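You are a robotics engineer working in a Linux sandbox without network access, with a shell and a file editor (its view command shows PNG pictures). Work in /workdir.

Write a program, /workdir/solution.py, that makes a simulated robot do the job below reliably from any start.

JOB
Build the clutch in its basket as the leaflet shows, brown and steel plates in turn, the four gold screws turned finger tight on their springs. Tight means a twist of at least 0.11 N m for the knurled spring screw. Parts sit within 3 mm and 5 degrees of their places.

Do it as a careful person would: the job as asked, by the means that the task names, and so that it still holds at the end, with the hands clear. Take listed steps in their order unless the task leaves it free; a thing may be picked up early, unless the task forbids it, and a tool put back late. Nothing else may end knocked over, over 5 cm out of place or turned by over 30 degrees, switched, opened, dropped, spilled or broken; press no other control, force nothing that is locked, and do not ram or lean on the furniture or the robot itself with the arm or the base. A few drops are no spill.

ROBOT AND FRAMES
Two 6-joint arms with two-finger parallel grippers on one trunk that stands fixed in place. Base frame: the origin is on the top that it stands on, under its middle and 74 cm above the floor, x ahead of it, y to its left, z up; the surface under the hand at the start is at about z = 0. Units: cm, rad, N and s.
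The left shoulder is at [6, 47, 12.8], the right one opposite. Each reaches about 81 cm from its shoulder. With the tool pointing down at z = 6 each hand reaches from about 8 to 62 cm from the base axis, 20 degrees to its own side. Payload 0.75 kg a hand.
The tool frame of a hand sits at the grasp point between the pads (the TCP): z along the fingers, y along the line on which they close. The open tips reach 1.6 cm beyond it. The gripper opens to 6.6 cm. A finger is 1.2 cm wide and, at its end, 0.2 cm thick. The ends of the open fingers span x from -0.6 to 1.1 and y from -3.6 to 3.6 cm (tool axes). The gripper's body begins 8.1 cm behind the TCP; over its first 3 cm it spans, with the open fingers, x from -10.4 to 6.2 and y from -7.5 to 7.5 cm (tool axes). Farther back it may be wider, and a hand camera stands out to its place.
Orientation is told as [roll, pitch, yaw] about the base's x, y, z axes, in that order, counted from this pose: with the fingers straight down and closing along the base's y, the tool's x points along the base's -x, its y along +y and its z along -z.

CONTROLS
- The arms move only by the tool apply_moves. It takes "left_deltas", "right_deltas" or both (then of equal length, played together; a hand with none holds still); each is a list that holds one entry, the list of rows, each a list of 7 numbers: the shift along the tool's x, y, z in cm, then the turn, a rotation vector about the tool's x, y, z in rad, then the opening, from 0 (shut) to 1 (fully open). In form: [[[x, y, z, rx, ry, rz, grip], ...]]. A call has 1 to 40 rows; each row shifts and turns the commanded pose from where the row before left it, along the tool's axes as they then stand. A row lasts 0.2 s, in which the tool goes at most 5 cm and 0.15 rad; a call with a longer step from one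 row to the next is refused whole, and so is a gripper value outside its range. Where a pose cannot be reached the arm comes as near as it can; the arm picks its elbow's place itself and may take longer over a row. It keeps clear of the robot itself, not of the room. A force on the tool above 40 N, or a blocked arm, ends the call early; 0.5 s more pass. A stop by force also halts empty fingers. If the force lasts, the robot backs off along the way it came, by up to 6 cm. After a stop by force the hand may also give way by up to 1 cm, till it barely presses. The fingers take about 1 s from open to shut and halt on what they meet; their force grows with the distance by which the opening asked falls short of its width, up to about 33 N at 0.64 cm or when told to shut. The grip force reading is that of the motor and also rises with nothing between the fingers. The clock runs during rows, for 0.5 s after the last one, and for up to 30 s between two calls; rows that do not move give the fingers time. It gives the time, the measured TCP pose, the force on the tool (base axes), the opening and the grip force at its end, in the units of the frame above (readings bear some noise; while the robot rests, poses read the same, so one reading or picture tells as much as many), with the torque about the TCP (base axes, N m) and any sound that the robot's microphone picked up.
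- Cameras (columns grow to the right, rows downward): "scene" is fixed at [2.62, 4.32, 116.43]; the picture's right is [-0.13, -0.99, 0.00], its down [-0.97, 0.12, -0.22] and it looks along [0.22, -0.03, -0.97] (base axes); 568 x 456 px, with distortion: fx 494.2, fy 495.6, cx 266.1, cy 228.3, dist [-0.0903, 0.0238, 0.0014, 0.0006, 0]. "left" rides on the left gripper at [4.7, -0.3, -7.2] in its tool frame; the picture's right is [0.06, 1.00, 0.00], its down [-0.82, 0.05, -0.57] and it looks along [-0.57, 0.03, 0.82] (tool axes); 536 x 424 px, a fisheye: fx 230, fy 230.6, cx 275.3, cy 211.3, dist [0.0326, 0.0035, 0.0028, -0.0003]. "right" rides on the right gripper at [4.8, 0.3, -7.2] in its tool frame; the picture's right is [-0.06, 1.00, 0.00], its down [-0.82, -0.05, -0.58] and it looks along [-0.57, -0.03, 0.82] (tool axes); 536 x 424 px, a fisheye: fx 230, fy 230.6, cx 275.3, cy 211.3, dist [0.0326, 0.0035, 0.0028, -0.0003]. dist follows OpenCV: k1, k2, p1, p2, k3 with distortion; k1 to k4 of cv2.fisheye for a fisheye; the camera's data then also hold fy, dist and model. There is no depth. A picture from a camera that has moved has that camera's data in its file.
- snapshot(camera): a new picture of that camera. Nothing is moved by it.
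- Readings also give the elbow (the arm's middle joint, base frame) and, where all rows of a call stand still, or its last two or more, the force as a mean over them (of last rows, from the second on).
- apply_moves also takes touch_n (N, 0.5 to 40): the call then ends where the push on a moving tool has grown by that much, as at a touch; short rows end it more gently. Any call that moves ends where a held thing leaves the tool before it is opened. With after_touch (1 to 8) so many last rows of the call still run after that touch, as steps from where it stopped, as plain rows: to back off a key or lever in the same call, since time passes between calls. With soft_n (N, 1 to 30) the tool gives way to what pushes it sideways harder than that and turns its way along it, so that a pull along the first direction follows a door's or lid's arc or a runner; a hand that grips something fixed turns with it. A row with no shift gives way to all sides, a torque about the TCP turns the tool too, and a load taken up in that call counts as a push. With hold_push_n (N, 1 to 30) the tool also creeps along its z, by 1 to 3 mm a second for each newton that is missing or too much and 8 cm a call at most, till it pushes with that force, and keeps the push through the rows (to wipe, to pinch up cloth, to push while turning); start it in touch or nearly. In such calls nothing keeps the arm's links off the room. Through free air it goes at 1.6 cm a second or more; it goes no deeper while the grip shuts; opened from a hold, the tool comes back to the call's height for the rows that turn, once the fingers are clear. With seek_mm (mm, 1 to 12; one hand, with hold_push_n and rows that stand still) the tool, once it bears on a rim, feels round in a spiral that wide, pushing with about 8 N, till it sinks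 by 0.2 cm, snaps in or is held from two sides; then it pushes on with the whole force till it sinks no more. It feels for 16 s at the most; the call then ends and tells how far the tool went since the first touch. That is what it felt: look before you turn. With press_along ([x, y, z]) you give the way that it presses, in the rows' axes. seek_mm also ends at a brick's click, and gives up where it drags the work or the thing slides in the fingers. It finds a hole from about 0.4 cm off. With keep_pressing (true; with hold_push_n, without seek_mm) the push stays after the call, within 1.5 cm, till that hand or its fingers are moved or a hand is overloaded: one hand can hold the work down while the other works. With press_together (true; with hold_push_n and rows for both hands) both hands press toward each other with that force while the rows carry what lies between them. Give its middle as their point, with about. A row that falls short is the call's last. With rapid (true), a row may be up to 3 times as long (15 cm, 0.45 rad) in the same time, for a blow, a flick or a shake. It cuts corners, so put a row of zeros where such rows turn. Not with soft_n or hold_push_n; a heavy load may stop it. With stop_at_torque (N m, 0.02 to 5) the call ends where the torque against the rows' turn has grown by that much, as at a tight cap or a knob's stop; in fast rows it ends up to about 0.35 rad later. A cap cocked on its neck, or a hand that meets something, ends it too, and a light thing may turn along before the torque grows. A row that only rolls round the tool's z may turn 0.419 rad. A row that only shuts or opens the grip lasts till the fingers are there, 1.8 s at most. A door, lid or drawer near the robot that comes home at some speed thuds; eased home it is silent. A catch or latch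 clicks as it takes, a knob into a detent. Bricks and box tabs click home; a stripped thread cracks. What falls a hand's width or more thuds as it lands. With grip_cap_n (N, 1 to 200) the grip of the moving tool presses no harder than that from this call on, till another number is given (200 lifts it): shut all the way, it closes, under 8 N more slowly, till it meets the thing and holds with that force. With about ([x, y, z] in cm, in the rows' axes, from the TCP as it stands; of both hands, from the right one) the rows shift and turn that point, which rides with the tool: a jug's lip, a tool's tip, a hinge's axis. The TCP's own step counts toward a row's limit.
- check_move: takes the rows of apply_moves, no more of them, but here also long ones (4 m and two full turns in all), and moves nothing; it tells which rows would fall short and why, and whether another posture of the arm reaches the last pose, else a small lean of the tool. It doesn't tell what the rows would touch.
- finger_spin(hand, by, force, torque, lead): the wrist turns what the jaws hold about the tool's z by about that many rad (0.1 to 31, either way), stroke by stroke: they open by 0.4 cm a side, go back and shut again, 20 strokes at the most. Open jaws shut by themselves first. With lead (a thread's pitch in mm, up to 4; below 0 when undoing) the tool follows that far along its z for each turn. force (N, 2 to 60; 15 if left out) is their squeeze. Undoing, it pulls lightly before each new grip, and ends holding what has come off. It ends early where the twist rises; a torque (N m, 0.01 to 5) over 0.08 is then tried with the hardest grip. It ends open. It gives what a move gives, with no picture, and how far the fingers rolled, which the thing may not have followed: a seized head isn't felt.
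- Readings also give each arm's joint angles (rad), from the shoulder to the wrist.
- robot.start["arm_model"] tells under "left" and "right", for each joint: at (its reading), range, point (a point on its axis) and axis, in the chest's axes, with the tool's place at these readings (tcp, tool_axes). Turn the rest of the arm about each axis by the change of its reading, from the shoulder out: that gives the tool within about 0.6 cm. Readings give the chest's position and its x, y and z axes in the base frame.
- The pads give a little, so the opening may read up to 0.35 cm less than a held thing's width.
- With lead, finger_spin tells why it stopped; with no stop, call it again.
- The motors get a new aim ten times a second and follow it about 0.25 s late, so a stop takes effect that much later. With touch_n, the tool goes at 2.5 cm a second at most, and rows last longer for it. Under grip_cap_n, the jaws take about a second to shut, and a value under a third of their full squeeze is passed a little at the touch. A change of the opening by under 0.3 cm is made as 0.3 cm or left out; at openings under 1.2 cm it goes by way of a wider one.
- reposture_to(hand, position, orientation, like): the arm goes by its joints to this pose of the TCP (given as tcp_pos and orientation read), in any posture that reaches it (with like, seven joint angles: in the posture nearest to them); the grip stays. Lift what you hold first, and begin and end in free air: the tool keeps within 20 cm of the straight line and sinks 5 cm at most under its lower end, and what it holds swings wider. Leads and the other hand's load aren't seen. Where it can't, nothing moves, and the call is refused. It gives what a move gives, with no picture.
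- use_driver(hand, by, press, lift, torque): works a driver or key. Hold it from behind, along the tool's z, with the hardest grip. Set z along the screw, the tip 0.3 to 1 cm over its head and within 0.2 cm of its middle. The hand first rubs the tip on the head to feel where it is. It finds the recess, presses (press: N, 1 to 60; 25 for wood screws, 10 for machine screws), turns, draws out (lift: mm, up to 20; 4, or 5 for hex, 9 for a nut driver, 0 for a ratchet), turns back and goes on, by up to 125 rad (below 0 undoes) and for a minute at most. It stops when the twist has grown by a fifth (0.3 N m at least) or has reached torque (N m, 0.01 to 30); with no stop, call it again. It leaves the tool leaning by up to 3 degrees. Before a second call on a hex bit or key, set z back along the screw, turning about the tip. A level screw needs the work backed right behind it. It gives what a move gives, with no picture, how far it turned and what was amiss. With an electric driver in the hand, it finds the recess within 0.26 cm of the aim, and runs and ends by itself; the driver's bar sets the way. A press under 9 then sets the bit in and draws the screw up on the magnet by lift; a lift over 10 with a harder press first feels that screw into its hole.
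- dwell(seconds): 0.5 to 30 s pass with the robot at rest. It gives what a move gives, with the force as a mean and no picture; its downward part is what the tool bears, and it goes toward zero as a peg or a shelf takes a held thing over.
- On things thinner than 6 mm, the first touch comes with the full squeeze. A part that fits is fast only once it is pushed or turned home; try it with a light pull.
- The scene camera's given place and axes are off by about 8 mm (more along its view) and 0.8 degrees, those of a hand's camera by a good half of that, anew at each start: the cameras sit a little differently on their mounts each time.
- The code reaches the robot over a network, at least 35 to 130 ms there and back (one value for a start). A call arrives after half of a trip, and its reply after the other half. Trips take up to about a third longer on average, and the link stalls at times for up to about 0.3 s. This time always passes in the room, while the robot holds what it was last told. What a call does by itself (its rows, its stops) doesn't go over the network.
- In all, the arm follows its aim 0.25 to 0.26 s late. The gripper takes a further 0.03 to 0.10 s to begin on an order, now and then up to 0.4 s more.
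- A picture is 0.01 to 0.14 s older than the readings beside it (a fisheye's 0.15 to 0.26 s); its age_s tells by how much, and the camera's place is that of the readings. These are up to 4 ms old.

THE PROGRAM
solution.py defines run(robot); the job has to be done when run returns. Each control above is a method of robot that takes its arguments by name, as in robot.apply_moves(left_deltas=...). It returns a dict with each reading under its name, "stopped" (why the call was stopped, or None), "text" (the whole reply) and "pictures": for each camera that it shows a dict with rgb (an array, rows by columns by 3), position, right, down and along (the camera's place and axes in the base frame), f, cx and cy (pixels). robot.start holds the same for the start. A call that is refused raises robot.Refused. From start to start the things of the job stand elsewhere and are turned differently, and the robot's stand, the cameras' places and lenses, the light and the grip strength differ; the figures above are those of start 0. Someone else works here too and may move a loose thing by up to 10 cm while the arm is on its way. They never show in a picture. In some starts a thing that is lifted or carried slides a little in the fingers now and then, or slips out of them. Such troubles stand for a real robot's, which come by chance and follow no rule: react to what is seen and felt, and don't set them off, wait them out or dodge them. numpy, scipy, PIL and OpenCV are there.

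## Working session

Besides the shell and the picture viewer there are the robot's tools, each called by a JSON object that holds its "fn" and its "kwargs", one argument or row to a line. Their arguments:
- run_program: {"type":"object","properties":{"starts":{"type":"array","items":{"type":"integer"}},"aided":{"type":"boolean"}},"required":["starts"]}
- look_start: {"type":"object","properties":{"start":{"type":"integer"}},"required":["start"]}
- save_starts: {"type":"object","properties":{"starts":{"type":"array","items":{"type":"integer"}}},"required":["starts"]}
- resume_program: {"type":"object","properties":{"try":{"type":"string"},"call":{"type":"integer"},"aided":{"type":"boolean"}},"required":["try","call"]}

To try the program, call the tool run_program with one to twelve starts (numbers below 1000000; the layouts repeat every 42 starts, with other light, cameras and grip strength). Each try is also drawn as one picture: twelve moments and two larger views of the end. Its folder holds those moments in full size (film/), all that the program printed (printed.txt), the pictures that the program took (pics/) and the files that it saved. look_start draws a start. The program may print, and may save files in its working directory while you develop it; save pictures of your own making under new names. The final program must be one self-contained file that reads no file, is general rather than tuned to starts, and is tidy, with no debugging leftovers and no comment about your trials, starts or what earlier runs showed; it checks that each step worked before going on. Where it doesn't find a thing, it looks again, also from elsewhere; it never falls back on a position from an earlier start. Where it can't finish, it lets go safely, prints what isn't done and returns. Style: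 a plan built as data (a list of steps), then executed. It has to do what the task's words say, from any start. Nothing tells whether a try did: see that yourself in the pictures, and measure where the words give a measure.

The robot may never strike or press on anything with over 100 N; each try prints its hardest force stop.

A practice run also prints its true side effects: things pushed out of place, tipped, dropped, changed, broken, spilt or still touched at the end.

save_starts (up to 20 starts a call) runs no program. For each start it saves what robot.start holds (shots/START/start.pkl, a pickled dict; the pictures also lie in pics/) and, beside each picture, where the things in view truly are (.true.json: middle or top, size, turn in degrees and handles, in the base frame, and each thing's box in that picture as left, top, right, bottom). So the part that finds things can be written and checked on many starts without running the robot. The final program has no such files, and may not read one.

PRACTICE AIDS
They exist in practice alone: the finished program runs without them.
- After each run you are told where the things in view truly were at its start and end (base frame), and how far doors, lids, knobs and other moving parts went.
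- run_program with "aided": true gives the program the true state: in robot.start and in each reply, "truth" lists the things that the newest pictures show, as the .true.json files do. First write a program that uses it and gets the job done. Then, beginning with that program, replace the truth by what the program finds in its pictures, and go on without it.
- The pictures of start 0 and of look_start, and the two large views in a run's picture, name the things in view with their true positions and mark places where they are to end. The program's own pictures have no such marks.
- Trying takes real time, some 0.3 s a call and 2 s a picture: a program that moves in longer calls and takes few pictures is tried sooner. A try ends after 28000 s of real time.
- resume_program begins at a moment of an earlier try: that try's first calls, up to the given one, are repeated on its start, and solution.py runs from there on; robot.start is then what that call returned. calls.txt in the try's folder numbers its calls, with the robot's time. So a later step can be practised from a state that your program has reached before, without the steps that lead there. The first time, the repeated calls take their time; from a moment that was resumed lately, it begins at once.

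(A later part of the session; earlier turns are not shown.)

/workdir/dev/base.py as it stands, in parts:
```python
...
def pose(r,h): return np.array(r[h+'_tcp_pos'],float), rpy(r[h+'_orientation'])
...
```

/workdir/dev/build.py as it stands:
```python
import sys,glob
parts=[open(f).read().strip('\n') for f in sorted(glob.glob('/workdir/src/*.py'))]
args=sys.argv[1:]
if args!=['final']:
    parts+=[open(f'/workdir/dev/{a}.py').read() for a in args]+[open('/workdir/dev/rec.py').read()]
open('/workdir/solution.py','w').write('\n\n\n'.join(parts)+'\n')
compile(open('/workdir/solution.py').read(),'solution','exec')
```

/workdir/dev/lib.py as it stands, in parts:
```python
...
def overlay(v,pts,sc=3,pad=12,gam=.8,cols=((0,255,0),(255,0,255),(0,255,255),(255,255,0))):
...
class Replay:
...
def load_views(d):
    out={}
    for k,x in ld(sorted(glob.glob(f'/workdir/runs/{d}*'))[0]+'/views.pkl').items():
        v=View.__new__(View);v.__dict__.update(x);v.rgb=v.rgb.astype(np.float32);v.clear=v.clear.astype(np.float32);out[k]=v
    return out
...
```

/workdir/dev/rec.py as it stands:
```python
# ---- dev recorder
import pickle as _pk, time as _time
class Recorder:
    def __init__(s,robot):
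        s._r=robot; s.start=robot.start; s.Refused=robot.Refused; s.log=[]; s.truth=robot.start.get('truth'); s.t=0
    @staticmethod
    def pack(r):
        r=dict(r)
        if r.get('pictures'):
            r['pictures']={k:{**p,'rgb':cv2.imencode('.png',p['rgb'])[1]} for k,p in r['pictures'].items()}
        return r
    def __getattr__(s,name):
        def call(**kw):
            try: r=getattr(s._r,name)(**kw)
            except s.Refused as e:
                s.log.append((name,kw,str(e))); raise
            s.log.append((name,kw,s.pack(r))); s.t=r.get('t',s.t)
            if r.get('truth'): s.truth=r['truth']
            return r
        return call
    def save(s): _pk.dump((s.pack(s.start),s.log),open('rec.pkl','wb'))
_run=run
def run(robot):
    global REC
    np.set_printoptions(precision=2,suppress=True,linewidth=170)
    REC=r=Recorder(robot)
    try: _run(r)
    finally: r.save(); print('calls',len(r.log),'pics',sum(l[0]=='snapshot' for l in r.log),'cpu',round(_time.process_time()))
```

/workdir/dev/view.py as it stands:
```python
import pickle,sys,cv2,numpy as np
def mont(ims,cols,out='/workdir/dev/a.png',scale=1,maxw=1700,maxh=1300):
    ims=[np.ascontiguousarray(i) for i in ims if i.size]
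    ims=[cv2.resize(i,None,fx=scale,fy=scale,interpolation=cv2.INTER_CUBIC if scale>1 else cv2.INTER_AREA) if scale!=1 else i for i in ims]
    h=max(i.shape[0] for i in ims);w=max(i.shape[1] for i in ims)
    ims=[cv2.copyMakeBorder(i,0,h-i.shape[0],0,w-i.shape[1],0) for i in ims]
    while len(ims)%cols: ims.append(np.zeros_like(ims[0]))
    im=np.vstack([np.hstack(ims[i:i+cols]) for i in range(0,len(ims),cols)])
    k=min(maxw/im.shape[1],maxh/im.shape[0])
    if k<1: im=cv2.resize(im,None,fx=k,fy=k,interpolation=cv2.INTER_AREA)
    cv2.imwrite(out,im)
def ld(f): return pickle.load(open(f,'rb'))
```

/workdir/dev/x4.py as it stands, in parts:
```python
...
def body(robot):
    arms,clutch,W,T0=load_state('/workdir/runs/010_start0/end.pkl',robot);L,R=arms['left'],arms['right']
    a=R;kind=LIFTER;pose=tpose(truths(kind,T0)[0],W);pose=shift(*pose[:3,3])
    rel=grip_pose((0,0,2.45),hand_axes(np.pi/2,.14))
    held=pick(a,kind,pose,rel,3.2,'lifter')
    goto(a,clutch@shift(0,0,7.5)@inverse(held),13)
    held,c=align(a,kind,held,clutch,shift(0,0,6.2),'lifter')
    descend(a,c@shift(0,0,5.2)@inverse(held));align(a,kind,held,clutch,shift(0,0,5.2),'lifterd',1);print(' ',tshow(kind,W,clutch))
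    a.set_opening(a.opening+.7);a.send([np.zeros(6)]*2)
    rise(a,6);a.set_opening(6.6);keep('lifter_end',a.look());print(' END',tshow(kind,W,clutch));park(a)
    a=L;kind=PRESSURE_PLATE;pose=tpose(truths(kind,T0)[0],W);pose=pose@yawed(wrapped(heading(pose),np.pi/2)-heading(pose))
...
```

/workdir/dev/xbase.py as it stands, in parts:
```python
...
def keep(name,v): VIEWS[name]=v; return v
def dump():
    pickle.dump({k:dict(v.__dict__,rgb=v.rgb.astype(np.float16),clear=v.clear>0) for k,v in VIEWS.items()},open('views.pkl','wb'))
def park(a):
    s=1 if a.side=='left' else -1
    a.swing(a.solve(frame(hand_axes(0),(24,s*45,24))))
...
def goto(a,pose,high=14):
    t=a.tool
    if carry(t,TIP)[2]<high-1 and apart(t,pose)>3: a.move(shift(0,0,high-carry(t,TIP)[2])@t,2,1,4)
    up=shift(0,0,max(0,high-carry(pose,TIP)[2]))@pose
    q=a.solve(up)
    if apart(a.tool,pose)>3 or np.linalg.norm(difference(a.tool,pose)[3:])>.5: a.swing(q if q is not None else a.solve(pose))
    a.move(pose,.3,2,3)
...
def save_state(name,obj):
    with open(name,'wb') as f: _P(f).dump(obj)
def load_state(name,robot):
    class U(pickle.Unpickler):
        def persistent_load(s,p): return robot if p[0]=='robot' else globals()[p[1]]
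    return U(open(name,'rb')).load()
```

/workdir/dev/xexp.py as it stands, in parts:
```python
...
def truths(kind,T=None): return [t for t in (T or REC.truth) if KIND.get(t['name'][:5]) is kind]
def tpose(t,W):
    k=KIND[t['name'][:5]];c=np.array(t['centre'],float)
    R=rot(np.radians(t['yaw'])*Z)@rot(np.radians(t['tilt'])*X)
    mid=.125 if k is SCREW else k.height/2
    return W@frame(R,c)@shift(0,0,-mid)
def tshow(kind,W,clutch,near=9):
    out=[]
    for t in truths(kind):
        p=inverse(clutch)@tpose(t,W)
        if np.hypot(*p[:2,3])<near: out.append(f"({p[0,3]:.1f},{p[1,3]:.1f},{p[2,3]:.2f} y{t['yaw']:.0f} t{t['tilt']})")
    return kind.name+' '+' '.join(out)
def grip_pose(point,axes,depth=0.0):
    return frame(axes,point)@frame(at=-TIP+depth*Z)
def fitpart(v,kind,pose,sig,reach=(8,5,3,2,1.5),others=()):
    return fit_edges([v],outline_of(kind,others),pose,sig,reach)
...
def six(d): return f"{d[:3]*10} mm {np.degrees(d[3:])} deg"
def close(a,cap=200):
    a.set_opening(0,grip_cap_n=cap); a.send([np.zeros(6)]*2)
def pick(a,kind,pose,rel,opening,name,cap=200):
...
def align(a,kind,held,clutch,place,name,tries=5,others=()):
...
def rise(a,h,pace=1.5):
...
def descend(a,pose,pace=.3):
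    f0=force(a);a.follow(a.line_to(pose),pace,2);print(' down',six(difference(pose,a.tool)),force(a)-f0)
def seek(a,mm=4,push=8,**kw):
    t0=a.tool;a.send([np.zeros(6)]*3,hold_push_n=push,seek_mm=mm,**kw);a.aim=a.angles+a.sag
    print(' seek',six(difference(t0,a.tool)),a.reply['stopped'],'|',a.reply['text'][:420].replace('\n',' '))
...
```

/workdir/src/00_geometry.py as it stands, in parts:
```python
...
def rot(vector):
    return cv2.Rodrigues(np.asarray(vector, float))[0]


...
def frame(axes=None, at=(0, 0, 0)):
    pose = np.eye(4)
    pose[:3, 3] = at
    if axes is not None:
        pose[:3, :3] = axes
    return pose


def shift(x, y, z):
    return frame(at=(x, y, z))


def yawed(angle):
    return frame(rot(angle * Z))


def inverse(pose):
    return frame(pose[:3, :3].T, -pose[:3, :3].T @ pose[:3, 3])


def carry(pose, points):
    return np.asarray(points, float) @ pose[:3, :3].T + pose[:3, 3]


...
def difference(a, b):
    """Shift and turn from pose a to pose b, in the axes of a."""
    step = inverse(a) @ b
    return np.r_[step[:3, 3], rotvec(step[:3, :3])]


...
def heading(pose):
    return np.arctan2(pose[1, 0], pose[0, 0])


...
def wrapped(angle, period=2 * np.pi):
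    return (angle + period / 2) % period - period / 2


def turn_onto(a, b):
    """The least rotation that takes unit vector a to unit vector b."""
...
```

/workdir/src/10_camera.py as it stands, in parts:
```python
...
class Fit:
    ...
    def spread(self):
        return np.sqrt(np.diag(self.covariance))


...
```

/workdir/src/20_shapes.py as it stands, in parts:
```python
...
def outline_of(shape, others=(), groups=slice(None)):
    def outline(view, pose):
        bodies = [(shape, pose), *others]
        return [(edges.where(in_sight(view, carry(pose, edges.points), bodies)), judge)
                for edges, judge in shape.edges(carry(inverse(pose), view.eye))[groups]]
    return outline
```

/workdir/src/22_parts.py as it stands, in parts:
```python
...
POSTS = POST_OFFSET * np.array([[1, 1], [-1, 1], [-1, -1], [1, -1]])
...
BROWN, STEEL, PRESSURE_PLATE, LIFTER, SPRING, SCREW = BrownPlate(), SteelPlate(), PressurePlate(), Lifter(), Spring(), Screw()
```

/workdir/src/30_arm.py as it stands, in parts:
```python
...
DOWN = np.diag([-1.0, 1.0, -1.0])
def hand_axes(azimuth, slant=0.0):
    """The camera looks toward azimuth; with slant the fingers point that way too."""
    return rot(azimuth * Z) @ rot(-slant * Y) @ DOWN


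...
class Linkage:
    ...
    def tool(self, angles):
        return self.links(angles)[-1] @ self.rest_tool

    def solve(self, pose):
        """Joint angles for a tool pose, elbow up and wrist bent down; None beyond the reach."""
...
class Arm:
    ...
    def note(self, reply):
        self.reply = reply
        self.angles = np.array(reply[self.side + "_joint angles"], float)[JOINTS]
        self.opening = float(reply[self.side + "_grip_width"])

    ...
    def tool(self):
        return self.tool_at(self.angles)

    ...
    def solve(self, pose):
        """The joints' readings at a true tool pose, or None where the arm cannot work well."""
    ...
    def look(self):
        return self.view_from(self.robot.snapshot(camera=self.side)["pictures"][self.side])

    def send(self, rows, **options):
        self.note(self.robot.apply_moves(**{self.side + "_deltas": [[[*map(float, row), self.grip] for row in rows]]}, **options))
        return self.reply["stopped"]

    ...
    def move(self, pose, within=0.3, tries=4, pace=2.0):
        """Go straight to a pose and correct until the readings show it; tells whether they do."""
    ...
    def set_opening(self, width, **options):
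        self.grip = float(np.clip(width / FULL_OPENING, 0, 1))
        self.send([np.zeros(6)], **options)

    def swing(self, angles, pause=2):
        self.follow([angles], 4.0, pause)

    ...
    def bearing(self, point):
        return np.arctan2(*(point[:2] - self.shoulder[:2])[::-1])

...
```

View /workdir/dev/a.png

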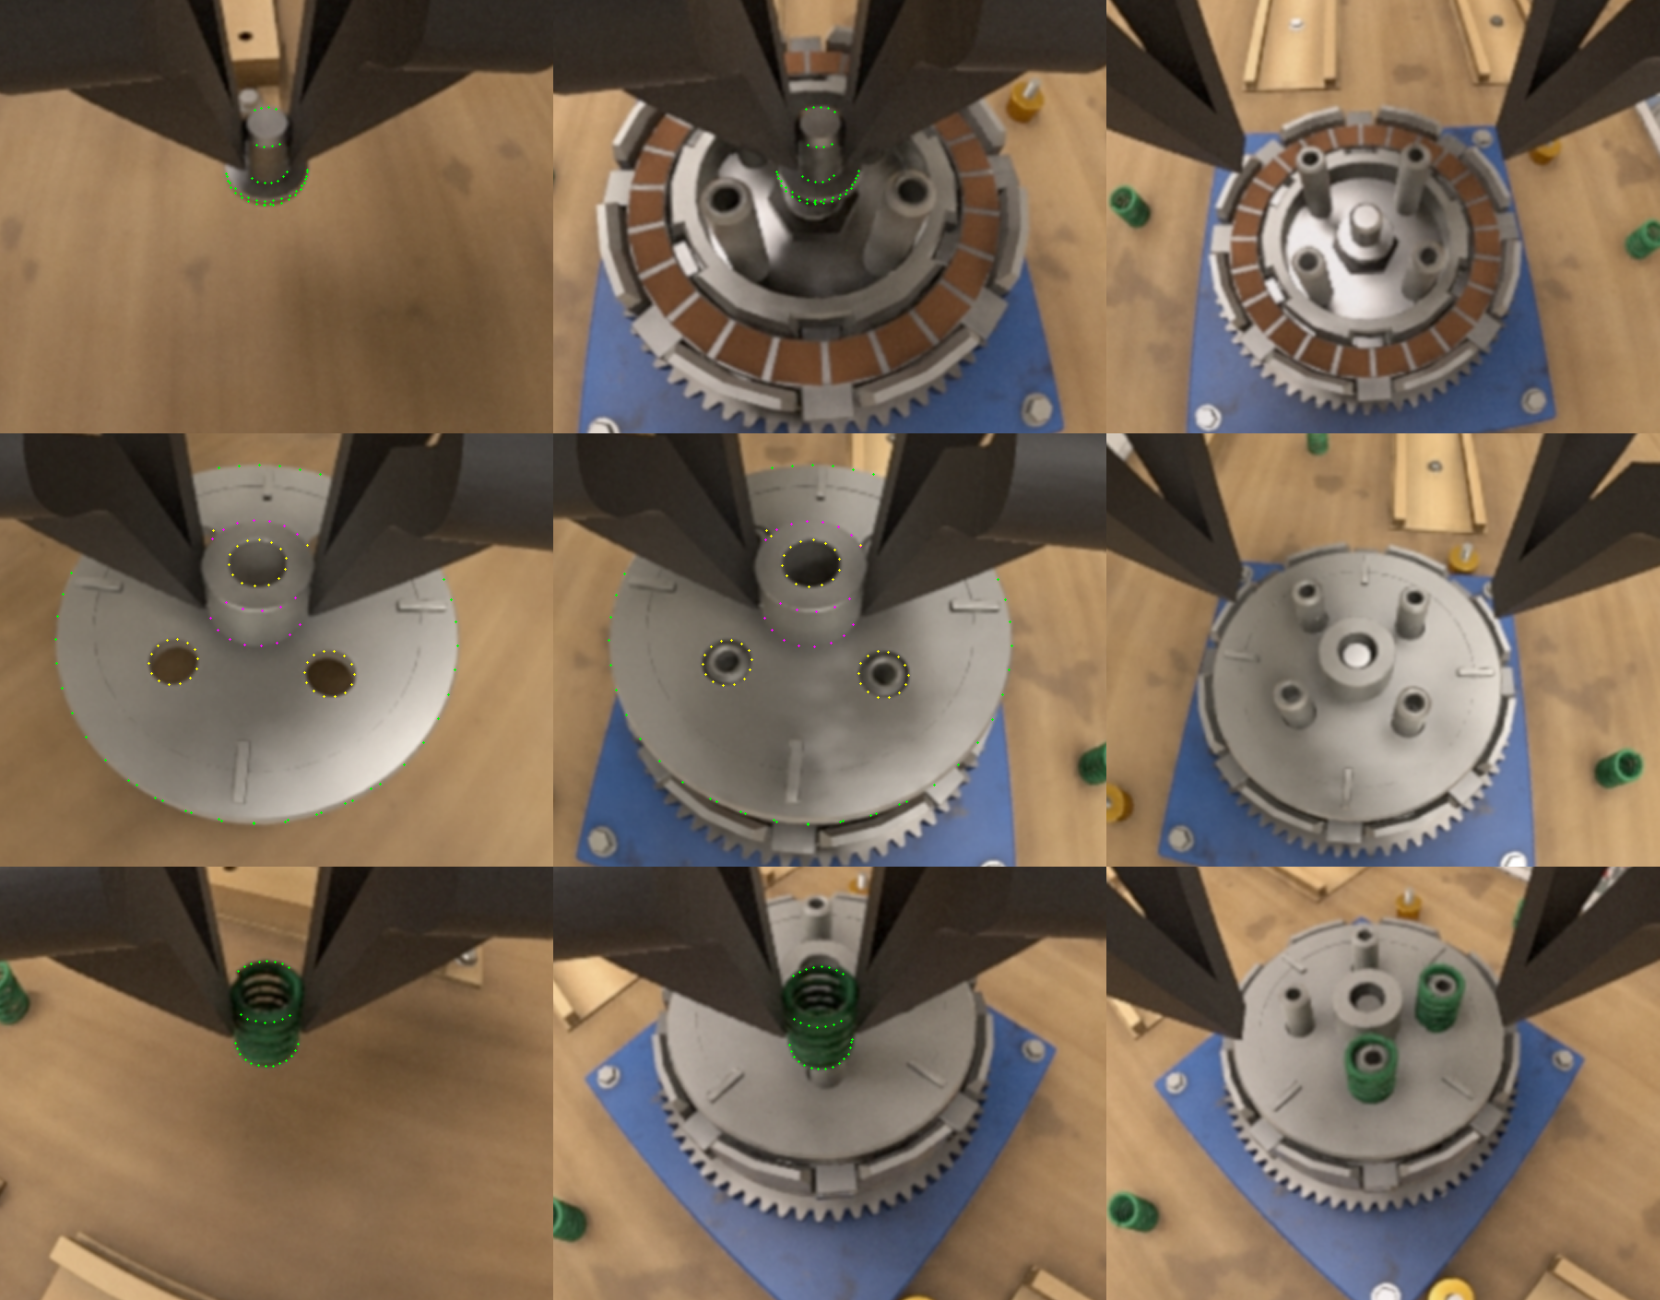

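```bash
cd /workdir/dev
cat > t.py <<'EOF'
from lib import *
import io,contextlib
exec(open('xbase.py').read());exec(open('xexp.py').read())
exec(open('x4.py').read().replace("    a=R;kind=LIFTER","    globals()['ST']=(arms,clutch,W,T0)\n    a=R;kind=LIFTER"))
REC=r=Replay('012')
try:
  with contextlib.redirect_stdout(io.StringIO()): body(r)
except TypeError: pass
print(r.i);save_state('/workdir/runs/012_start0/end.pkl',ST)
arms=ST[0]
print(arms['left'].linkage.limits.T)
for M in((22,0,22),(26,0,24),(30,0,20),(26,0,30)):
  for tilt in(0,):
    for s,d in(('right',1),('left',-1)):
      for roll in(0,np.pi/2,-np.pi/2):
        p=frame(hand_axes(d*np.pi/2,np.pi/2+d*tilt)@rot(Z*roll),M);print(M,s,round(roll,1),arms[s].solve(p))
EOF
python t.py; tail -1 ../runs/012_start0/calls.txt
```

```text
150
[[-3.054 -1.815  0.035 -3.054 -1.833 -3.054]
 [ 3.054  1.222  3.107  3.054  2.199  3.054]]
(22, 0, 22) right 0 [ 1.039  0.1    2.205  2.431  0.866 -2.661]
(22, 0, 22) right 1.6 [ 1.037  0.101  2.204  2.422  0.87  -1.084]
(22, 0, 22) right -1.6 [1.039 0.102 2.206 2.437 0.873 2.046]
(22, 0, 22) left 0 [ 1.072  0.084  2.217  2.45   0.815 -2.681]
(22, 0, 22) left 1.6 [1.074 0.086 2.219 2.463 0.821 2.021]
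(22, 0, 22) left -1.6 [ 1.07   0.087  2.216  2.442  0.824 -1.106]
(26, 0, 24) right 0 [ 0.937  0.116  2.097  2.261  0.86  -2.5  ]
(26, 0, 24) right 1.6 [ 0.935  0.117  2.095  2.254  0.865 -0.924]
(26, 0, 24) right -1.6 [0.936 0.117 2.098 2.268 0.866 2.206]
(26, 0, 24) left 0 [ 0.966  0.096  2.114  2.274  0.807 -2.518]
(26, 0, 24) left 1.6 [0.967 0.098 2.116 2.288 0.811 2.183]
(26, 0, 24) left -1.6 [ 0.963  0.099  2.112  2.269  0.817 -0.945]
(30, 0, 20) right 0 [ 0.847  0.268  2.04   2.23   0.973 -2.541]
(30, 0, 20) right 1.6 [ 0.845  0.269  2.037  2.223  0.978 -0.966]
(30, 0, 20) right -1.6 [0.847 0.27  2.04  2.236 0.979 2.166]
(30, 0, 20) left 0 [ 0.873  0.249  2.061  2.239  0.926 -2.558]
(30, 0, 20) left 1.6 [0.874 0.25  2.063 2.251 0.931 2.145]
(30, 0, 20) left -1.6 [ 0.87   0.252  2.059  2.234  0.935 -0.984]
(26, 0, 30) right 0 [ 0.937  0.012  2.     2.1    0.746 -2.269]
(26, 0, 30) right 1.6 [ 0.935  0.013  1.998  2.094  0.752 -0.693]
(26, 0, 30) right -1.6 [0.937 0.013 2.001 2.11  0.751 2.434]
(26, 0, 30) left 0 [ 0.965 -0.009  2.016  2.109  0.687 -2.286]
(26, 0, 30) left 1.6 [ 0.966 -0.009  2.019  2.126  0.689  2.412]
(26, 0, 30) left -1.6 [ 0.963 -0.007  2.015  2.107  0.698 -0.715]
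386 501.9 s apply_moves
```

```bash
cd /workdir/dev && cat > x5.py <<'EOF'
def run(robot):
    try: body(robot)
    finally: dump()
def say(a,tag): print(' ',tag,a.reply['stopped'],'|',a.reply['text'][:330].replace('\n',' '))
def tall(kind,W):
    return ' '.join(f"({(W@shift(*t['centre']))[:3,3]} y{t['yaw']:.0f} t{t['tilt']})" for t in truths(kind))
def body(robot):
    arms,clutch,W,T0=load_state('/workdir/runs/012_start0/end.pkl',robot);L,R=arms['left'],arms['right'];kind=SCREW
    sc=sorted(truths(kind,T0),key=lambda t:-t['centre'][1])
    for n,(g,a,t,post) in enumerate([(L,R,sc[0],POSTS[3]),(R,L,sc[1],POSTS[2])]):
        name=f'screw{n}';pose=frame(DOWN,tpose(t,W)[:3,3]);d=1 if g is R else -1
        rel=inverse(pose)@grip_pose(pose[:3,3]+.25*Z,hand_axes(g.bearing(pose[:3,3]),.0 if n else .2))
        held=pick(g,kind,pose,rel,3.0,name)
        rise(g,10)
        S=frame(hand_axes(d*np.pi/2,np.pi/2),(19,0,20))
        rollg=rot(Z*np.pi/2*(1 if g is R else -1))
        want=frame(turn_onto((frame(S[:3,:3]@rollg)@held)[:3,2],d*Y)@S[:3,:3]@rollg);want[:3,3]=S[:3,3]-carry(want,held[:3,3])
        g.swing(g.solve(want));g.move(want,.3,2)
        v=keep(name+'_shown',g.look());f=fitpart(v,kind,g.tool@held,[.1,.1,.1,.02,.02,.02],(4,2,1.5));v.fit=f.pose;print(' shown',six(difference(g.tool@held,f.pose)),f.support,g.angles)
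        held=inverse(g.tool)@f.pose;P=g.tool@held
        axes=hand_axes(-d*np.pi/2,np.pi/2)
        def take(P,back): return grip_pose(carry(P,(0,0,.45+back)),turn_onto(axes[:,2],-P[:3,2])@axes)
        a.set_opening(3.6);a.swing(a.solve(take(P,9)));a.move(take(P,3),.3,3)
        for back in (.95,0):
            v=keep(name+f'_meet{back}',a.look());f=fitpart(v,kind,P,[.4,.4,.4,.02,.02,.02],(12,8,5,3,2,1.5));v.fit=f.pose
            print(' meet',six(difference(P,f.pose)),f.support,f.spread[:3]*10,a.angles);P=f.pose
            a.move(take(P,back),.1,4,.7);print(' at',six(difference(take(P,back),a.tool)))
        close(a);print(' width',a.opening,a.reply[a.side+'_gripper_force']);held=inverse(a.tool)@P
        g.set_opening(2.5);g.send([np.zeros(6)]*2);g.move(g.tool@shift(0,0,-4),1,1,1.5)
        v=keep(name+'_taken',a.look());f=fitpart(v,kind,a.tool@held,[.2,.2,.2,.05,.05,.05]);v.fit=f.pose;print(' taken',six(difference(a.tool@held,f.pose)),f.support,f.spread);held=inverse(a.tool)@f.pose
        print(' in hand',held[:3,3],held[:3,2])
        v=keep(name+'_other',g.look());f=fitpart(v,kind,a.tool@held,[.4,.4,.4,.05,.05,.05],(12,8,5,3,2,1.5));v.fit=f.pose;print(' other',six(difference(a.tool@held,f.pose)),f.support)
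        g.move(g.tool@shift(0,0,-5),1,1,3);park(g)
        az=np.arctan2(*-post[::-1]);az=a.bearing(clutch[:3,3])+wrapped(az-a.bearing(clutch[:3,3]),np.pi)
        spin=yawed(heading(frame(hand_axes(az))@held))
        place=lambda z:shift(*post,z)@spin
        a.swing(a.solve(frame(hand_axes(az),(20,d*20,20))))
        goto(a,clutch@place(11.2)@inverse(held),12)
        held,c=align(a,kind,held,clutch,place(10.6),name,5)
        descend(a,c@place(10.1)@inverse(held));align(a,kind,held,clutch,place(10.1),name+'d',1);print(' ',tshow(kind,W,clutch))
        seek(a,3,6);align(a,kind,held,clutch,place(10.1),name+'e',1);print(' ',tshow(kind,W,clutch))
        for k in range(3):
            t0=a.tool;a.note(robot.finger_spin(hand=a.side,by=25,torque=.16,lead=1.0));say(a,'spin');print(six(difference(t0,a.tool)))
            keep(name+f'_spun{k}',a.look());print(' ',tshow(kind,W,clutch),a.opening)
        a.aim=a.angles+a.sag;rise(a,3);a.set_opening(6.6);keep(name+'_end',a.look());print(' END',tshow(kind,W,clutch));park(a)
EOF
python build.py xbase xexp x5
```

```text
(no output)
```

{"fn": "resume_program", "kwargs": {
  "try": "012_start0",
  "call": 386,
  "aided": true
}}

```text
start 0: the program crashed; ended at 526 s after 18 calls; force stops 0; side effects: cl screw0 is still touched; picture: runs/013_start0/film.png
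truly, at the start (base frame, cm): brown friction plate middle [28.5, 19.0, 1.5], turned -90.0 degrees; steel clutch plate middle [28.5, -19.0, 1.4], turned -90.0 degrees; brown friction plate middle [28.5, 35.0, 1.5], turned -90.0 degrees; steel clutch plate middle [28.5, -35.0, 1.4], turned -90.0 degrees; brown friction plate middle [44.5, 19.0, 1.5], turned -90.0 degrees; clutch lifter middle [48.3, -44.7, 1.7], turned -32.0 degrees; pressure plate middle [49.6, 39.3, 1.3], turned -138.0 degrees; green clutch spring middle [38.8, -31.9, 1.2], turned 77.0 degrees; green clutch spring middle [49.1, -0.3, 1.2], turned -78.0 degrees; green clutch spring middle [19.7, 3.3, 1.2], turned -141.0 degrees; green clutch spring middle [37.9, -20.7, 1.2], turned 1.0 degrees; knurled spring screw middle [44.5, 6.7, 1.2], turned 86.0 degrees; knurled spring screw middle [19.4, -16.8, 1.2], turned 103.0 degrees; knurled spring screw middle [27.2, -42.6, 1.2], turned 59.0 degrees; knurled spring screw middle [27.2, -9.6, 1.2], turned 61.0 degrees; leaflet middle [63.9, -9.9, 13.3], turned -88.0 degrees
truly, at the end (base frame, cm): brown friction plate middle [33.0, 0.0, 4.8], turned -90.0 degrees; brown friction plate middle [33.0, 0.0, 5.3], turned -90.0 degrees; brown friction plate middle [33.0, 0.0, 5.8], turned -90.0 degrees; pressure plate middle [33.0, 0.1, 7.3], turned -180.0 degrees; green clutch spring middle [34.9, -2.0, 8.1], turned -168.0 degrees; green clutch spring middle [49.1, -0.3, 1.2], turned -78.0 degrees; green clutch spring middle [19.7, 3.3, 1.2], turned -141.0 degrees; green clutch spring middle [23.7, -11.4, 0.9], turned -109.0 degrees; knurled spring screw middle [44.3, 7.0, 15.0], turned 86.0 degrees; knurled spring screw middle [19.4, -16.8, 1.2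], turned 103.0 degrees; knurled spring screw middle [27.2, -42.6, 1.2], turned 59.0 degrees; knurled spring screw middle [27.2, -9.6, 1.2], turned 61.0 degrees; leaflet middle [63.9, -9.9, 13.3], turned -88.0 degrees
screw0 found [-0.69 -1.45  0.45] mm [ 0.01 -0.41  0.  ] deg 0.76
 at [-0.62  0.38  0.56] mm [-0.03 -0.28 -0.02] deg
 width 0.37 33.0
 held [-0.09 -0.33  0.33] mm [-1.85  0.83  0.  ] deg 0.82 61 spread [0.41 0.4  0.89] [0.67 0.7  2.29]
calls 18 pics 2 cpu 0
Traceback (most recent call last):
  File "solution.py", line 1052, in run
    try: _run(r)
         ~~~~^^^
  File "solution.py", line 979, in run
    try: body(robot)
         ~~~~^^^^^^^
  File "solution.py", line 995, in body
    g.swing(g.solve(want));g.move(want,.3,2)
    ~~~~~~~^^^^^^^^^^^^^^^
  File "solution.py", line 768, in swing
    self.follow([angles], 4.0, pause)
    ~~~~~~~~~~~^^^^^^^^^^^^^^^^^^^^^^
  File "solution.py", line 718, in follow
    lead = self.friction * np.sign(angles - last) * (np.abs(angles - last) > 0.55 * TICK)
                                   ~~~~~~~^~~~~~
TypeError: unsupported operand type(s) for -: 'NoneType' and 'float'
```

```bash
cd /workdir/dev && python - <<'EOF'
s=open('x5.py').read()
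a=s.index("        S=frame(hand_axes(d*np.pi/2");b=s.index("        g.swing(g.solve(want))")
s=s[:a]+'''        best=None
        for M in [(x,y,z) for x in(18,24,42) for y in(-14,-7,0,7,14) for z in(18,24)]:
          for az in d*np.pi/2+np.array([-.6,-.3,0,.3,.6]):
            for roll in np.arange(4)*np.pi/2:
              G=hand_axes(az,np.pi/2)@rot(Z*roll);ax=hand_axes(az,np.pi/2)[:,2];G=turn_onto(G@held[:3,2],ax)@G;G=frame(G,M-G@held[:3,3]);q=g.solve(G)
              if q is None: continue
              for r2 in(np.pi/2,-np.pi/2):
                A=hand_axes(az+np.pi,np.pi/2)@rot(Z*(r2-roll));p=a.solve(grip_pose(np.array(M)+3*ax,A))
                if p is None: continue
                cost=sum(u[3]**2+.3*u[5]**2+8*max(0,.9-u[4])+8*max(0,u[2]-2.2) for u in(q,p))
                if best is None or cost<best[0]: best=(cost,G,A,M,az,q,p)
        _,want,axes=best[:3];print(best[3:])
'''+s[b:]
s=s.replace("        axes=hand_axes(-d*np.pi/2,np.pi/2)\n","").replace("take(P,9)","take(P,6)")
s=s.replace("sc[1],POSTS[2]","sc[1],POSTS[1]")
open('x5.py','w').write(s)
EOF
python build.py xbase xexp x5
```

```text
(no output)
```

{"fn": "resume_program", "kwargs": {
  "try": "012_start0",
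  "call": 386,
  "aided": true
}}

```text
start 0: the program crashed; ended at 887 s after 145 calls; force stops 0; side effects: none; picture: runs/014_start0/film.png
truly, at the start (base frame, cm): brown friction plate middle [28.5, 19.0, 1.5], turned -90.0 degrees; steel clutch plate middle [28.5, -19.0, 1.4], turned -90.0 degrees; brown friction plate middle [28.5, 35.0, 1.5], turned -90.0 degrees; steel clutch plate middle [28.5, -35.0, 1.4], turned -90.0 degrees; brown friction plate middle [44.5, 19.0, 1.5], turned -90.0 degrees; clutch lifter middle [48.3, -44.7, 1.7], turned -32.0 degrees; pressure plate middle [49.6, 39.3, 1.3], turned -138.0 degrees; green clutch spring middle [38.8, -31.9, 1.2], turned 77.0 degrees; green clutch spring middle [49.1, -0.3, 1.2], turned -78.0 degrees; green clutch spring middle [19.7, 3.3, 1.2], turned -141.0 degrees; green clutch spring middle [37.9, -20.7, 1.2], turned 1.0 degrees; knurled spring screw middle [44.5, 6.7, 1.2], turned 86.0 degrees; knurled spring screw middle [19.4, -16.8, 1.2], turned 103.0 degrees; knurled spring screw middle [27.2, -42.6, 1.2], turned 59.0 degrees; knurled spring screw middle [27.2, -9.6, 1.2], turned 61.0 degrees; leaflet middle [63.9, -9.9, 13.3], turned -88.0 degrees
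truly, at the end (base frame, cm): brown friction plate middle [33.0, 0.0, 4.8], turned -90.0 degrees; brown friction plate middle [33.0, 0.0, 5.3], turned -90.0 degrees; brown friction plate middle [33.0, 0.0, 5.8], turned -90.0 degrees; clutch lifter middle [33.0, 0.0, 6.3], turned -33.0 degrees; pressure plate middle [33.0, 0.1, 7.3], turned -180.0 degrees; green clutch spring middle [34.9, -1.9, 8.1], turned -168.0 degrees; green clutch spring middle [49.1, -0.3, 1.2], turned -78.0 degrees; green clutch spring middle [19.7, 3.3, 1.2], turned -141.0 degrees; green clutch spring middle [23.7, -11.4, 0.9], turned -109.0 degrees; knurled spring screw middle [34.9, -1.9, 9.9], turned -14.0 degrees; knurled spring screw middle [19.4, -16.8, 1.2], turned 103.0 degrees; knurled spring screw middle [27.2, -42.6, 1.2], turned 59.0 degrees; knurled spring screw middle [31.1, 1.9, 10.0], turned -63.0 degrees; leaflet middle [63.9, -9.9, 13.3], turned -88.0 degrees
 0.9 0.64 255 clutch [-0.62 -0.12 -0.71]
  screw (1.9,-1.9,9.78 y-14 t0) (-1.9,1.9,9.88 y31 t0)
  spin the twist at the wrist rose to the torque asked for | t: 824.5 left_tcp_pos: [30.23, 0.5, 12.06] left_orientation: [0.005, -0.021, -2.499] left_force: [5.7, -9.5, 2.8] left_mean force: [5.05, -9.27, 3.01] left_torque: [0.11, 0.08, -0.01] left_grip_width: 2.4 left_gripper_force: 0.0 left_joint angles: [1.082, 0.621, 0.0, 1.007, 0.019, 1.506, -1.419] left_elbow: [16.49, 27.3, 33.7] r
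[ 6.33 -7.32  0.32] mm [ 2.14  0.74 97.01] deg
  screw (1.9,-1.9,9.78 y-14 t0) (-1.9,1.9,9.88 y-39 t0) 2.4
  spin the arm has no room for the strokes | t: 851.9 left_tcp_pos: [30.7, 1.15, 11.34] left_orientation: [0.005, 0.0, 2.153] left_force: [6.5, -8.8, 3.8] left_torque: [0.12, 0.14, 0.06] left_grip_width: 1.79 left_gripper_force: 11.8 left_joint angles: [1.075, 0.614, 0.0, 1.042, 0.005, 1.484, -3.054] left_elbow: [16.49, 27.49, 33.9] right_tcp_pos: [23.53, -45.09, 24.09] ri
[ 7.48 -2.18  6.71] mm [ 1.36  0.58 93.26] deg
  screw (1.9,-1.9,9.78 y-14 t0) (-1.9,1.9,9.88 y-63 t0) 1.79
  spin the force on the tool changed by as much as was asked; the commanded pose is now the measured one | t: 886.6 left_tcp_pos: [30.59, 1.11, 14.61] left_orientation: [-0.003, -0.016, 2.152] left_force: [-5.1, 8.8, -4.1] left_torque: [-0.07, -0.07, 0.14] left_grip_width: 6.58 left_gripper_force: 0.1 left_joint angles: [1.08, 0.625, 0.0, 0.916, -0.002, 1.616, -3.053] left_elbow: [16.49, 27.29, 33.71] right_tcp_pos: [23.53, -45.09, 2
[ -1.74   1.42 -32.11] mm [ 0.53 -0.92  0.29] deg
  screw (1.9,-1.9,9.78 y-14 t0) (-1.9,1.9,9.88 y-63 t0) 6.58
calls 145 pics 35 cpu 2
Traceback (most recent call last):
  File "solution.py", line 1060, in run
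    try: _run(r)
         ~~~~^^^
  File "solution.py", line 979, in run
    try: body(robot)
         ~~~~^^^^^^^
  File "solution.py", line 1030, in body
    a.aim=a.angles+a.sag;rise(a,3);a.set_opening(6.6);keep(name+'_end',a.look());print(' END',tshow(kind,W,clutch));park(a)
                         ~~~~^^^^^
  File "solution.py", line 968, in rise
    a.move(p,1,1,pace)
    ~~~~~~^^^^^^^^^^^^
  File "solution.py", line 759, in move
    raise Trouble(f"the {self.side} arm cannot reach a pose")
<run_path>.Trouble: the left arm cannot reach a pose
```

```bash
cd /workdir/dev && sed 's/| t: .*//' ../runs/014_start0/printed.txt | head -70 | cut -c1-190; python -c "
from lib import *
st,log=ld('../runs/014_start0/rec.pkl')
for n,k,r in log:
    if n=='finger_spin' or 'seek_mm' in k:
        h='left' if ('left_deltas' in k or k.get('hand')=='left') else 'right'
        print(n,h,r['t'],{a:b for a,b in r.items() if not a.startswith(('left','right','chest')) and a not in('text','truth','pictures','t')},r[h+'_joint angles'][-1],r[h+'_tcp_pos'],r[h+'_torque'])
V=load_views('014');ims=[]
for k,kind in (('screw0_held',SCREW),('screw0_meet0.95',SCREW),('screw0_meet0',SCREW),('screw0_taken',SCREW),('screw0_other',SCREW),('screw0d_al0',SCREW),('screw0_spun0',0),('screw0_end',0),('screw1_end',0)):
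    if k not in V: k='screw1_spun2'
    v=V[k];P=[]
    if kind: P=[carry(v.fit,e.points) for e,_ in outline_of(kind)(v,v.fit)]
    ims.append(overlay(v,P,2,None)[330:800,236:836])
mont(ims,3)
"
```

```text
screw0 found [-0.62 -1.41  0.35] mm [ 0.07 -0.28 -0.  ] deg 0.77
 at [-0.79  0.57  0.16] mm [-0.08 -0.23 -0.11] deg
 width 0.37 32.7
 held [ 0.31 -0.93 -0.38] mm [-1.22  0.89  0.  ] deg 0.81 62 spread [0.42 0.41 0.93] [0.68 0.69 2.29]
((42, 7, 24), np.float64(-1.5707963267948966), array([0.5 , 0.2 , 1.79, 1.55, 0.98, 1.17]), array([ 0.68,  0.49,  1.51,  1.9 ,  0.96, -0.56]))
 shown [-0.45 -0.02  0.52] mm [ 0.27  0.13 -0.  ] deg 0.8095238095238095 [0.49 0.21 1.8  1.56 0.98 1.17]
 meet [ 2.88 -1.9  -4.63] mm [-0.23  0.23  0.  ] deg 0.6666666666666666 [0.27 0.25 0.99] [ 0.67  0.48  1.53  1.89  0.98 -0.56]
 at [-0.61  0.89 -0.63] mm [ 0.04  0.04 -0.19] deg
 meet [-0.57  0.14 -0.39] mm [ 0.67 -0.68 -0.  ] deg 0.7741935483870968 [0.16 0.2  0.59] [ 0.7   0.54  1.41  1.86  0.93 -0.5 ]
 at [-0.54 -2.04  0.39] mm [0.09 0.02 0.02] deg
 width 1.75 33.3
 taken [-1.09 -0.44  1.66] mm [-1.7   1.41 -0.  ] deg 0.7083333333333334 [0.02 0.02 0.06 0.02 0.02 0.05]
 in hand [ 0.38 -0.09  1.9 ] [ 0.    0.04 -1.  ]
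 other [-5.18 -4.34  7.02] mm [-6.16 -5.28 -0.01] deg 0.4017094017094017
 align [ 2.05 -1.43  5.6 ] mm [ 0.85 -0.47  0.38] deg 0.78 0.67 290 clutch [ 0.22  0.6  -0.17]
 align [ 1.57 -0.79  1.68] mm [ 0.03 -0.57 -0.05] deg 0.72 0.67 281 clutch [-0.31  0.21 -0.12]
 align [0.59 2.05 1.71] mm [ 0.68 -0.85 -0.1 ] deg 0.78 0.69 267 clutch [-0.13  0.22 -0.18]
 align [0.69 1.38 0.5 ] mm [ 0.56 -0.38  0.11] deg 0.8 0.69 268 clutch [0.65 0.37 0.59]
 align [ 0.7   0.93 -1.2 ] mm [ 0.43 -0.24 -0.15] deg 0.74 0.69 266 clutch [ 0.06 -0.02  0.22]
 down [-1.14 -1.85 -1.09] mm [ 0.6  -0.3  -0.32] deg [10.7 18.6  7. ]
 align [-0.13 -1.98  1.65] mm [-0.52  0.09  0.29] deg 0.73 0.69 268 clutch [ 0.59  0.21 -0.12]
  screw (2.1,-1.9,10.48 y-89 t1)
 seek [-0.49  2.37  7.28] mm [ 1.43 -0.43  0.21] deg stopped in row 3 (right hand): it sank and bears again, or is held from two sides; the commanded pose is now the measured one 
 align [ 1.1  -1.16 -5.76] mm [-1.66  1.18  0.1 ] deg 0.62 0.66 257 clutch [-0.36  0.13  0.26]
  screw (1.9,-1.9,9.88 y-67 t0)
  spin the arm has no room for the strokes 
[6.8  4.72 3.86] mm [   0.39   -0.7  -104.4 ] deg
  screw (1.9,-1.9,9.78 y67 t0) 1.79
  spin the arm has no room for the strokes 
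[ 2.86  0.92 -0.77] mm [ -0.04   0.41 -19.87] deg
  screw (1.9,-1.9,9.78 y-10 t0) 1.79
  spin the arm has no room for the strokes 
[-1.75 -0.35 -1.08] mm [ 0.32 -0.39 17.09] deg
  screw (1.9,-1.9,9.78 y-12 t0) 1.79
 END screw (1.9,-1.9,9.78 y-14 t0)
screw1 found [-0.77  1.37  0.03] mm [-0.97 -0.38 -0.  ] deg 0.77
 at [ 0.82 -0.23  0.62] mm [0.04 0.2  0.04] deg
 width 0.37 32.6
 held [0.13 1.13 0.94] mm [ 1.98  0.83 -0.  ] deg 0.62 53 spread [0.26 0.34 0.95] [0.74 0.76 2.29]
((42, -14, 24), np.float64(1.2707963267948965), array([0.39, 0.05, 2.16, 2.02, 1.  , 0.78]), array([ 0.73,  0.88,  0.8 ,  1.61,  1.11, -0.15]))
 shown [0.   0.04 0.46] mm [-0.64  0.34 -0.  ] deg 0.6923076923076923 [0.39 0.05 2.16 2.02 1.   0.79]
 meet [-2.34 -2.09  0.36] mm [-0.87  0.1  -0.  ] deg 0.8602150537634409 [0.2  0.15 0.72] [ 0.72  0.89  0.79  1.62  1.14 -0.16]
 at [ 0.13 -0.51  0.17] mm [-0.04  0.17  0.31] deg
 meet [ 1.11 -0.63  1.38] mm [ 0.4   0.05 -0.  ] deg 0.8709677419354839 [0.18 0.14 0.53] [ 0.75  0.94  0.7   1.62  1.11 -0.12]
 at [-0.59 -1.65  0.18] mm [ 0.02 -0.21 -0.01] deg
 width 1.45 32.8
 taken [ 0.34 -0.01 -3.41] mm [-1.98  0.95 -0.  ] deg 0.782608695652174 [0.02 0.02 0.07 0.02 0.02 0.05]
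 in hand [ 0.43 -0.05  2.38] [-0.04  0.02 -1.  ]
 other [ 3.72 -0.47 -4.08] mm [-0.06 -3.71 -0.  ] deg 0.7076923076923077
 align [0.74 2.34 3.17] mm [ 1.08 -0.95  0.36] deg 0.85 0.58 285 clutch [-0.08  0.15 -0.83]
 align [ 0.76 -0.72  0.37] mm [ 1.06 -1.04 -0.11] deg 0.78 0.59 268 clutch [ 0.18  0.79 -1.58]
 align [ 1.33  0.45 -0.17] mm [ 0.36 -0.87 -0.12] deg 0.8 0.61 269 clutch [-0.38 -0.53 -0.31]
 align [1.5  1.44 1.64] mm [ 0.65 -0.27 -0.01] deg 0.89 0.57 275 clutch [-0.1   0.71 -1.49]
 align [ 1.22 -0.21 -0.33] mm [ 0.25 -0.4  -0.01] deg 0.91 0.62 265 clutch [-0.19  0.35 -1.28]
 down [-0.47 -1.33 -0.6 ] mm [ 0.13 -0.37  0.  ] deg [-0.4 -2.   4.9]
 align [ 1.52 -0.65 -0.39] mm [-0.1  -0.07  0.01] deg 0.89 0.63 256 clutch [-0.21  0.43 -1.08]
  screw (1.9,-1.9,9.78 y-14 t0) (-2.1,1.9,10.28 y26 t2)
 seek [-2.74  0.88  6.51] mm [ 0.27 -0.88 -0.19] deg None 
 align [ 2.17  1.37 -5.86] mm [ 0.3  -1.3   0.34] deg 0.9 0.64 255 clutch [-0.62 -0.12 -0.71]
  screw (1.9,-1.9,9.78 y-14 t0) (-1.9,1.9,9.88 y31 t0)
  spin the twist at the wrist rose to the torque asked for 
[ 6.33 -7.32  0.32] mm [ 2.14  0.74 97.01] deg
  screw (1.9,-1.9,9.78 y-14 t0) (-1.9,1.9,9.88 y-39 t0) 2.4
  spin the arm has no room for the strokes 
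[ 7.48 -2.18  6.71] mm [ 1.36  0.58 93.26] deg
  screw (1.9,-1.9,9.78 y-14 t0) (-1.9,1.9,9.88 y-63 t0) 1.79
  spin the force on the tool changed by as much as was asked; the commanded pose is now the measured one 
[ -1.74   1.42 -32.11] mm [ 0.53 -0.92  0.29] deg
  screw (1.9,-1.9,9.78 y-14 t0) (-1.9,1.9,9.88 y-63 t0) 6.58
calls 145 pics 35 cpu 2
apply_moves right 602.9 {'stopped': 'stopped in row 3 (right hand): it sank and bears again, or is held from two sides; the commanded pose is now the measured one', 'the right tool went since the first touch': [-0.17, -0.18, -0.39], 'stopped in row 3 (right hand)': 'it sank and bears again, or is held from two sides; the commanded pose is now the measured one'} -1.391 [34.57, -1.81, 11.18] [-0.03, -0.1, -0.01]
finger_spin right 634.0 {'stopped': 'the arm has no room for the strokes', 'fingers rolled': 4.067, 'strokes': 5} 3.051 [34.72, -2.58, 10.79] [-0.15, -0.03, 0.2]
finger_spin right 670.1 {'stopped': 'the arm has no room for the strokes', 'fingers rolled': 1.361, 'strokes': 4} 2.702 [34.92, -2.37, 10.92] [0.14, 0.0, 0.11]
finger_spin right 702.1 {'stopped': 'the arm has no room for the strokes', 'fingers rolled': 0.052, 'strokes': 3} 2.998 [34.8, -2.51, 10.99] [0.06, -0.12, 0.14]
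apply_moves left 808.9 {'stopped': None, 'the left tool went since the first touch': [0.14, -0.13, -0.36]} 0.265 [31.21, 0.64, 12.08] [-0.14, -0.2, 0.12]
finger_spin left 824.5 {'stopped': 'the twist at the wrist rose to the torque asked for', 'fingers rolled': 1.274, 'strokes': 2} -1.419 [30.23, 0.5, 12.06] [0.11, 0.08, -0.01]
finger_spin left 851.9 {'stopped': 'the arm has no room for the strokes', 'fingers rolled': 0.384, 'strokes': 3} -3.054 [30.7, 1.15, 11.34] [0.12, 0.14, 0.06]
finger_spin left 886.6 {'stopped': 'the force on the tool changed by as much as was asked; the commanded pose is now the measured one', 'fingers rolled': 0.0, 'strokes': 0} -3.053 [30.59, 1.11, 14.61] [-0.07, -0.07, 0.14]
```

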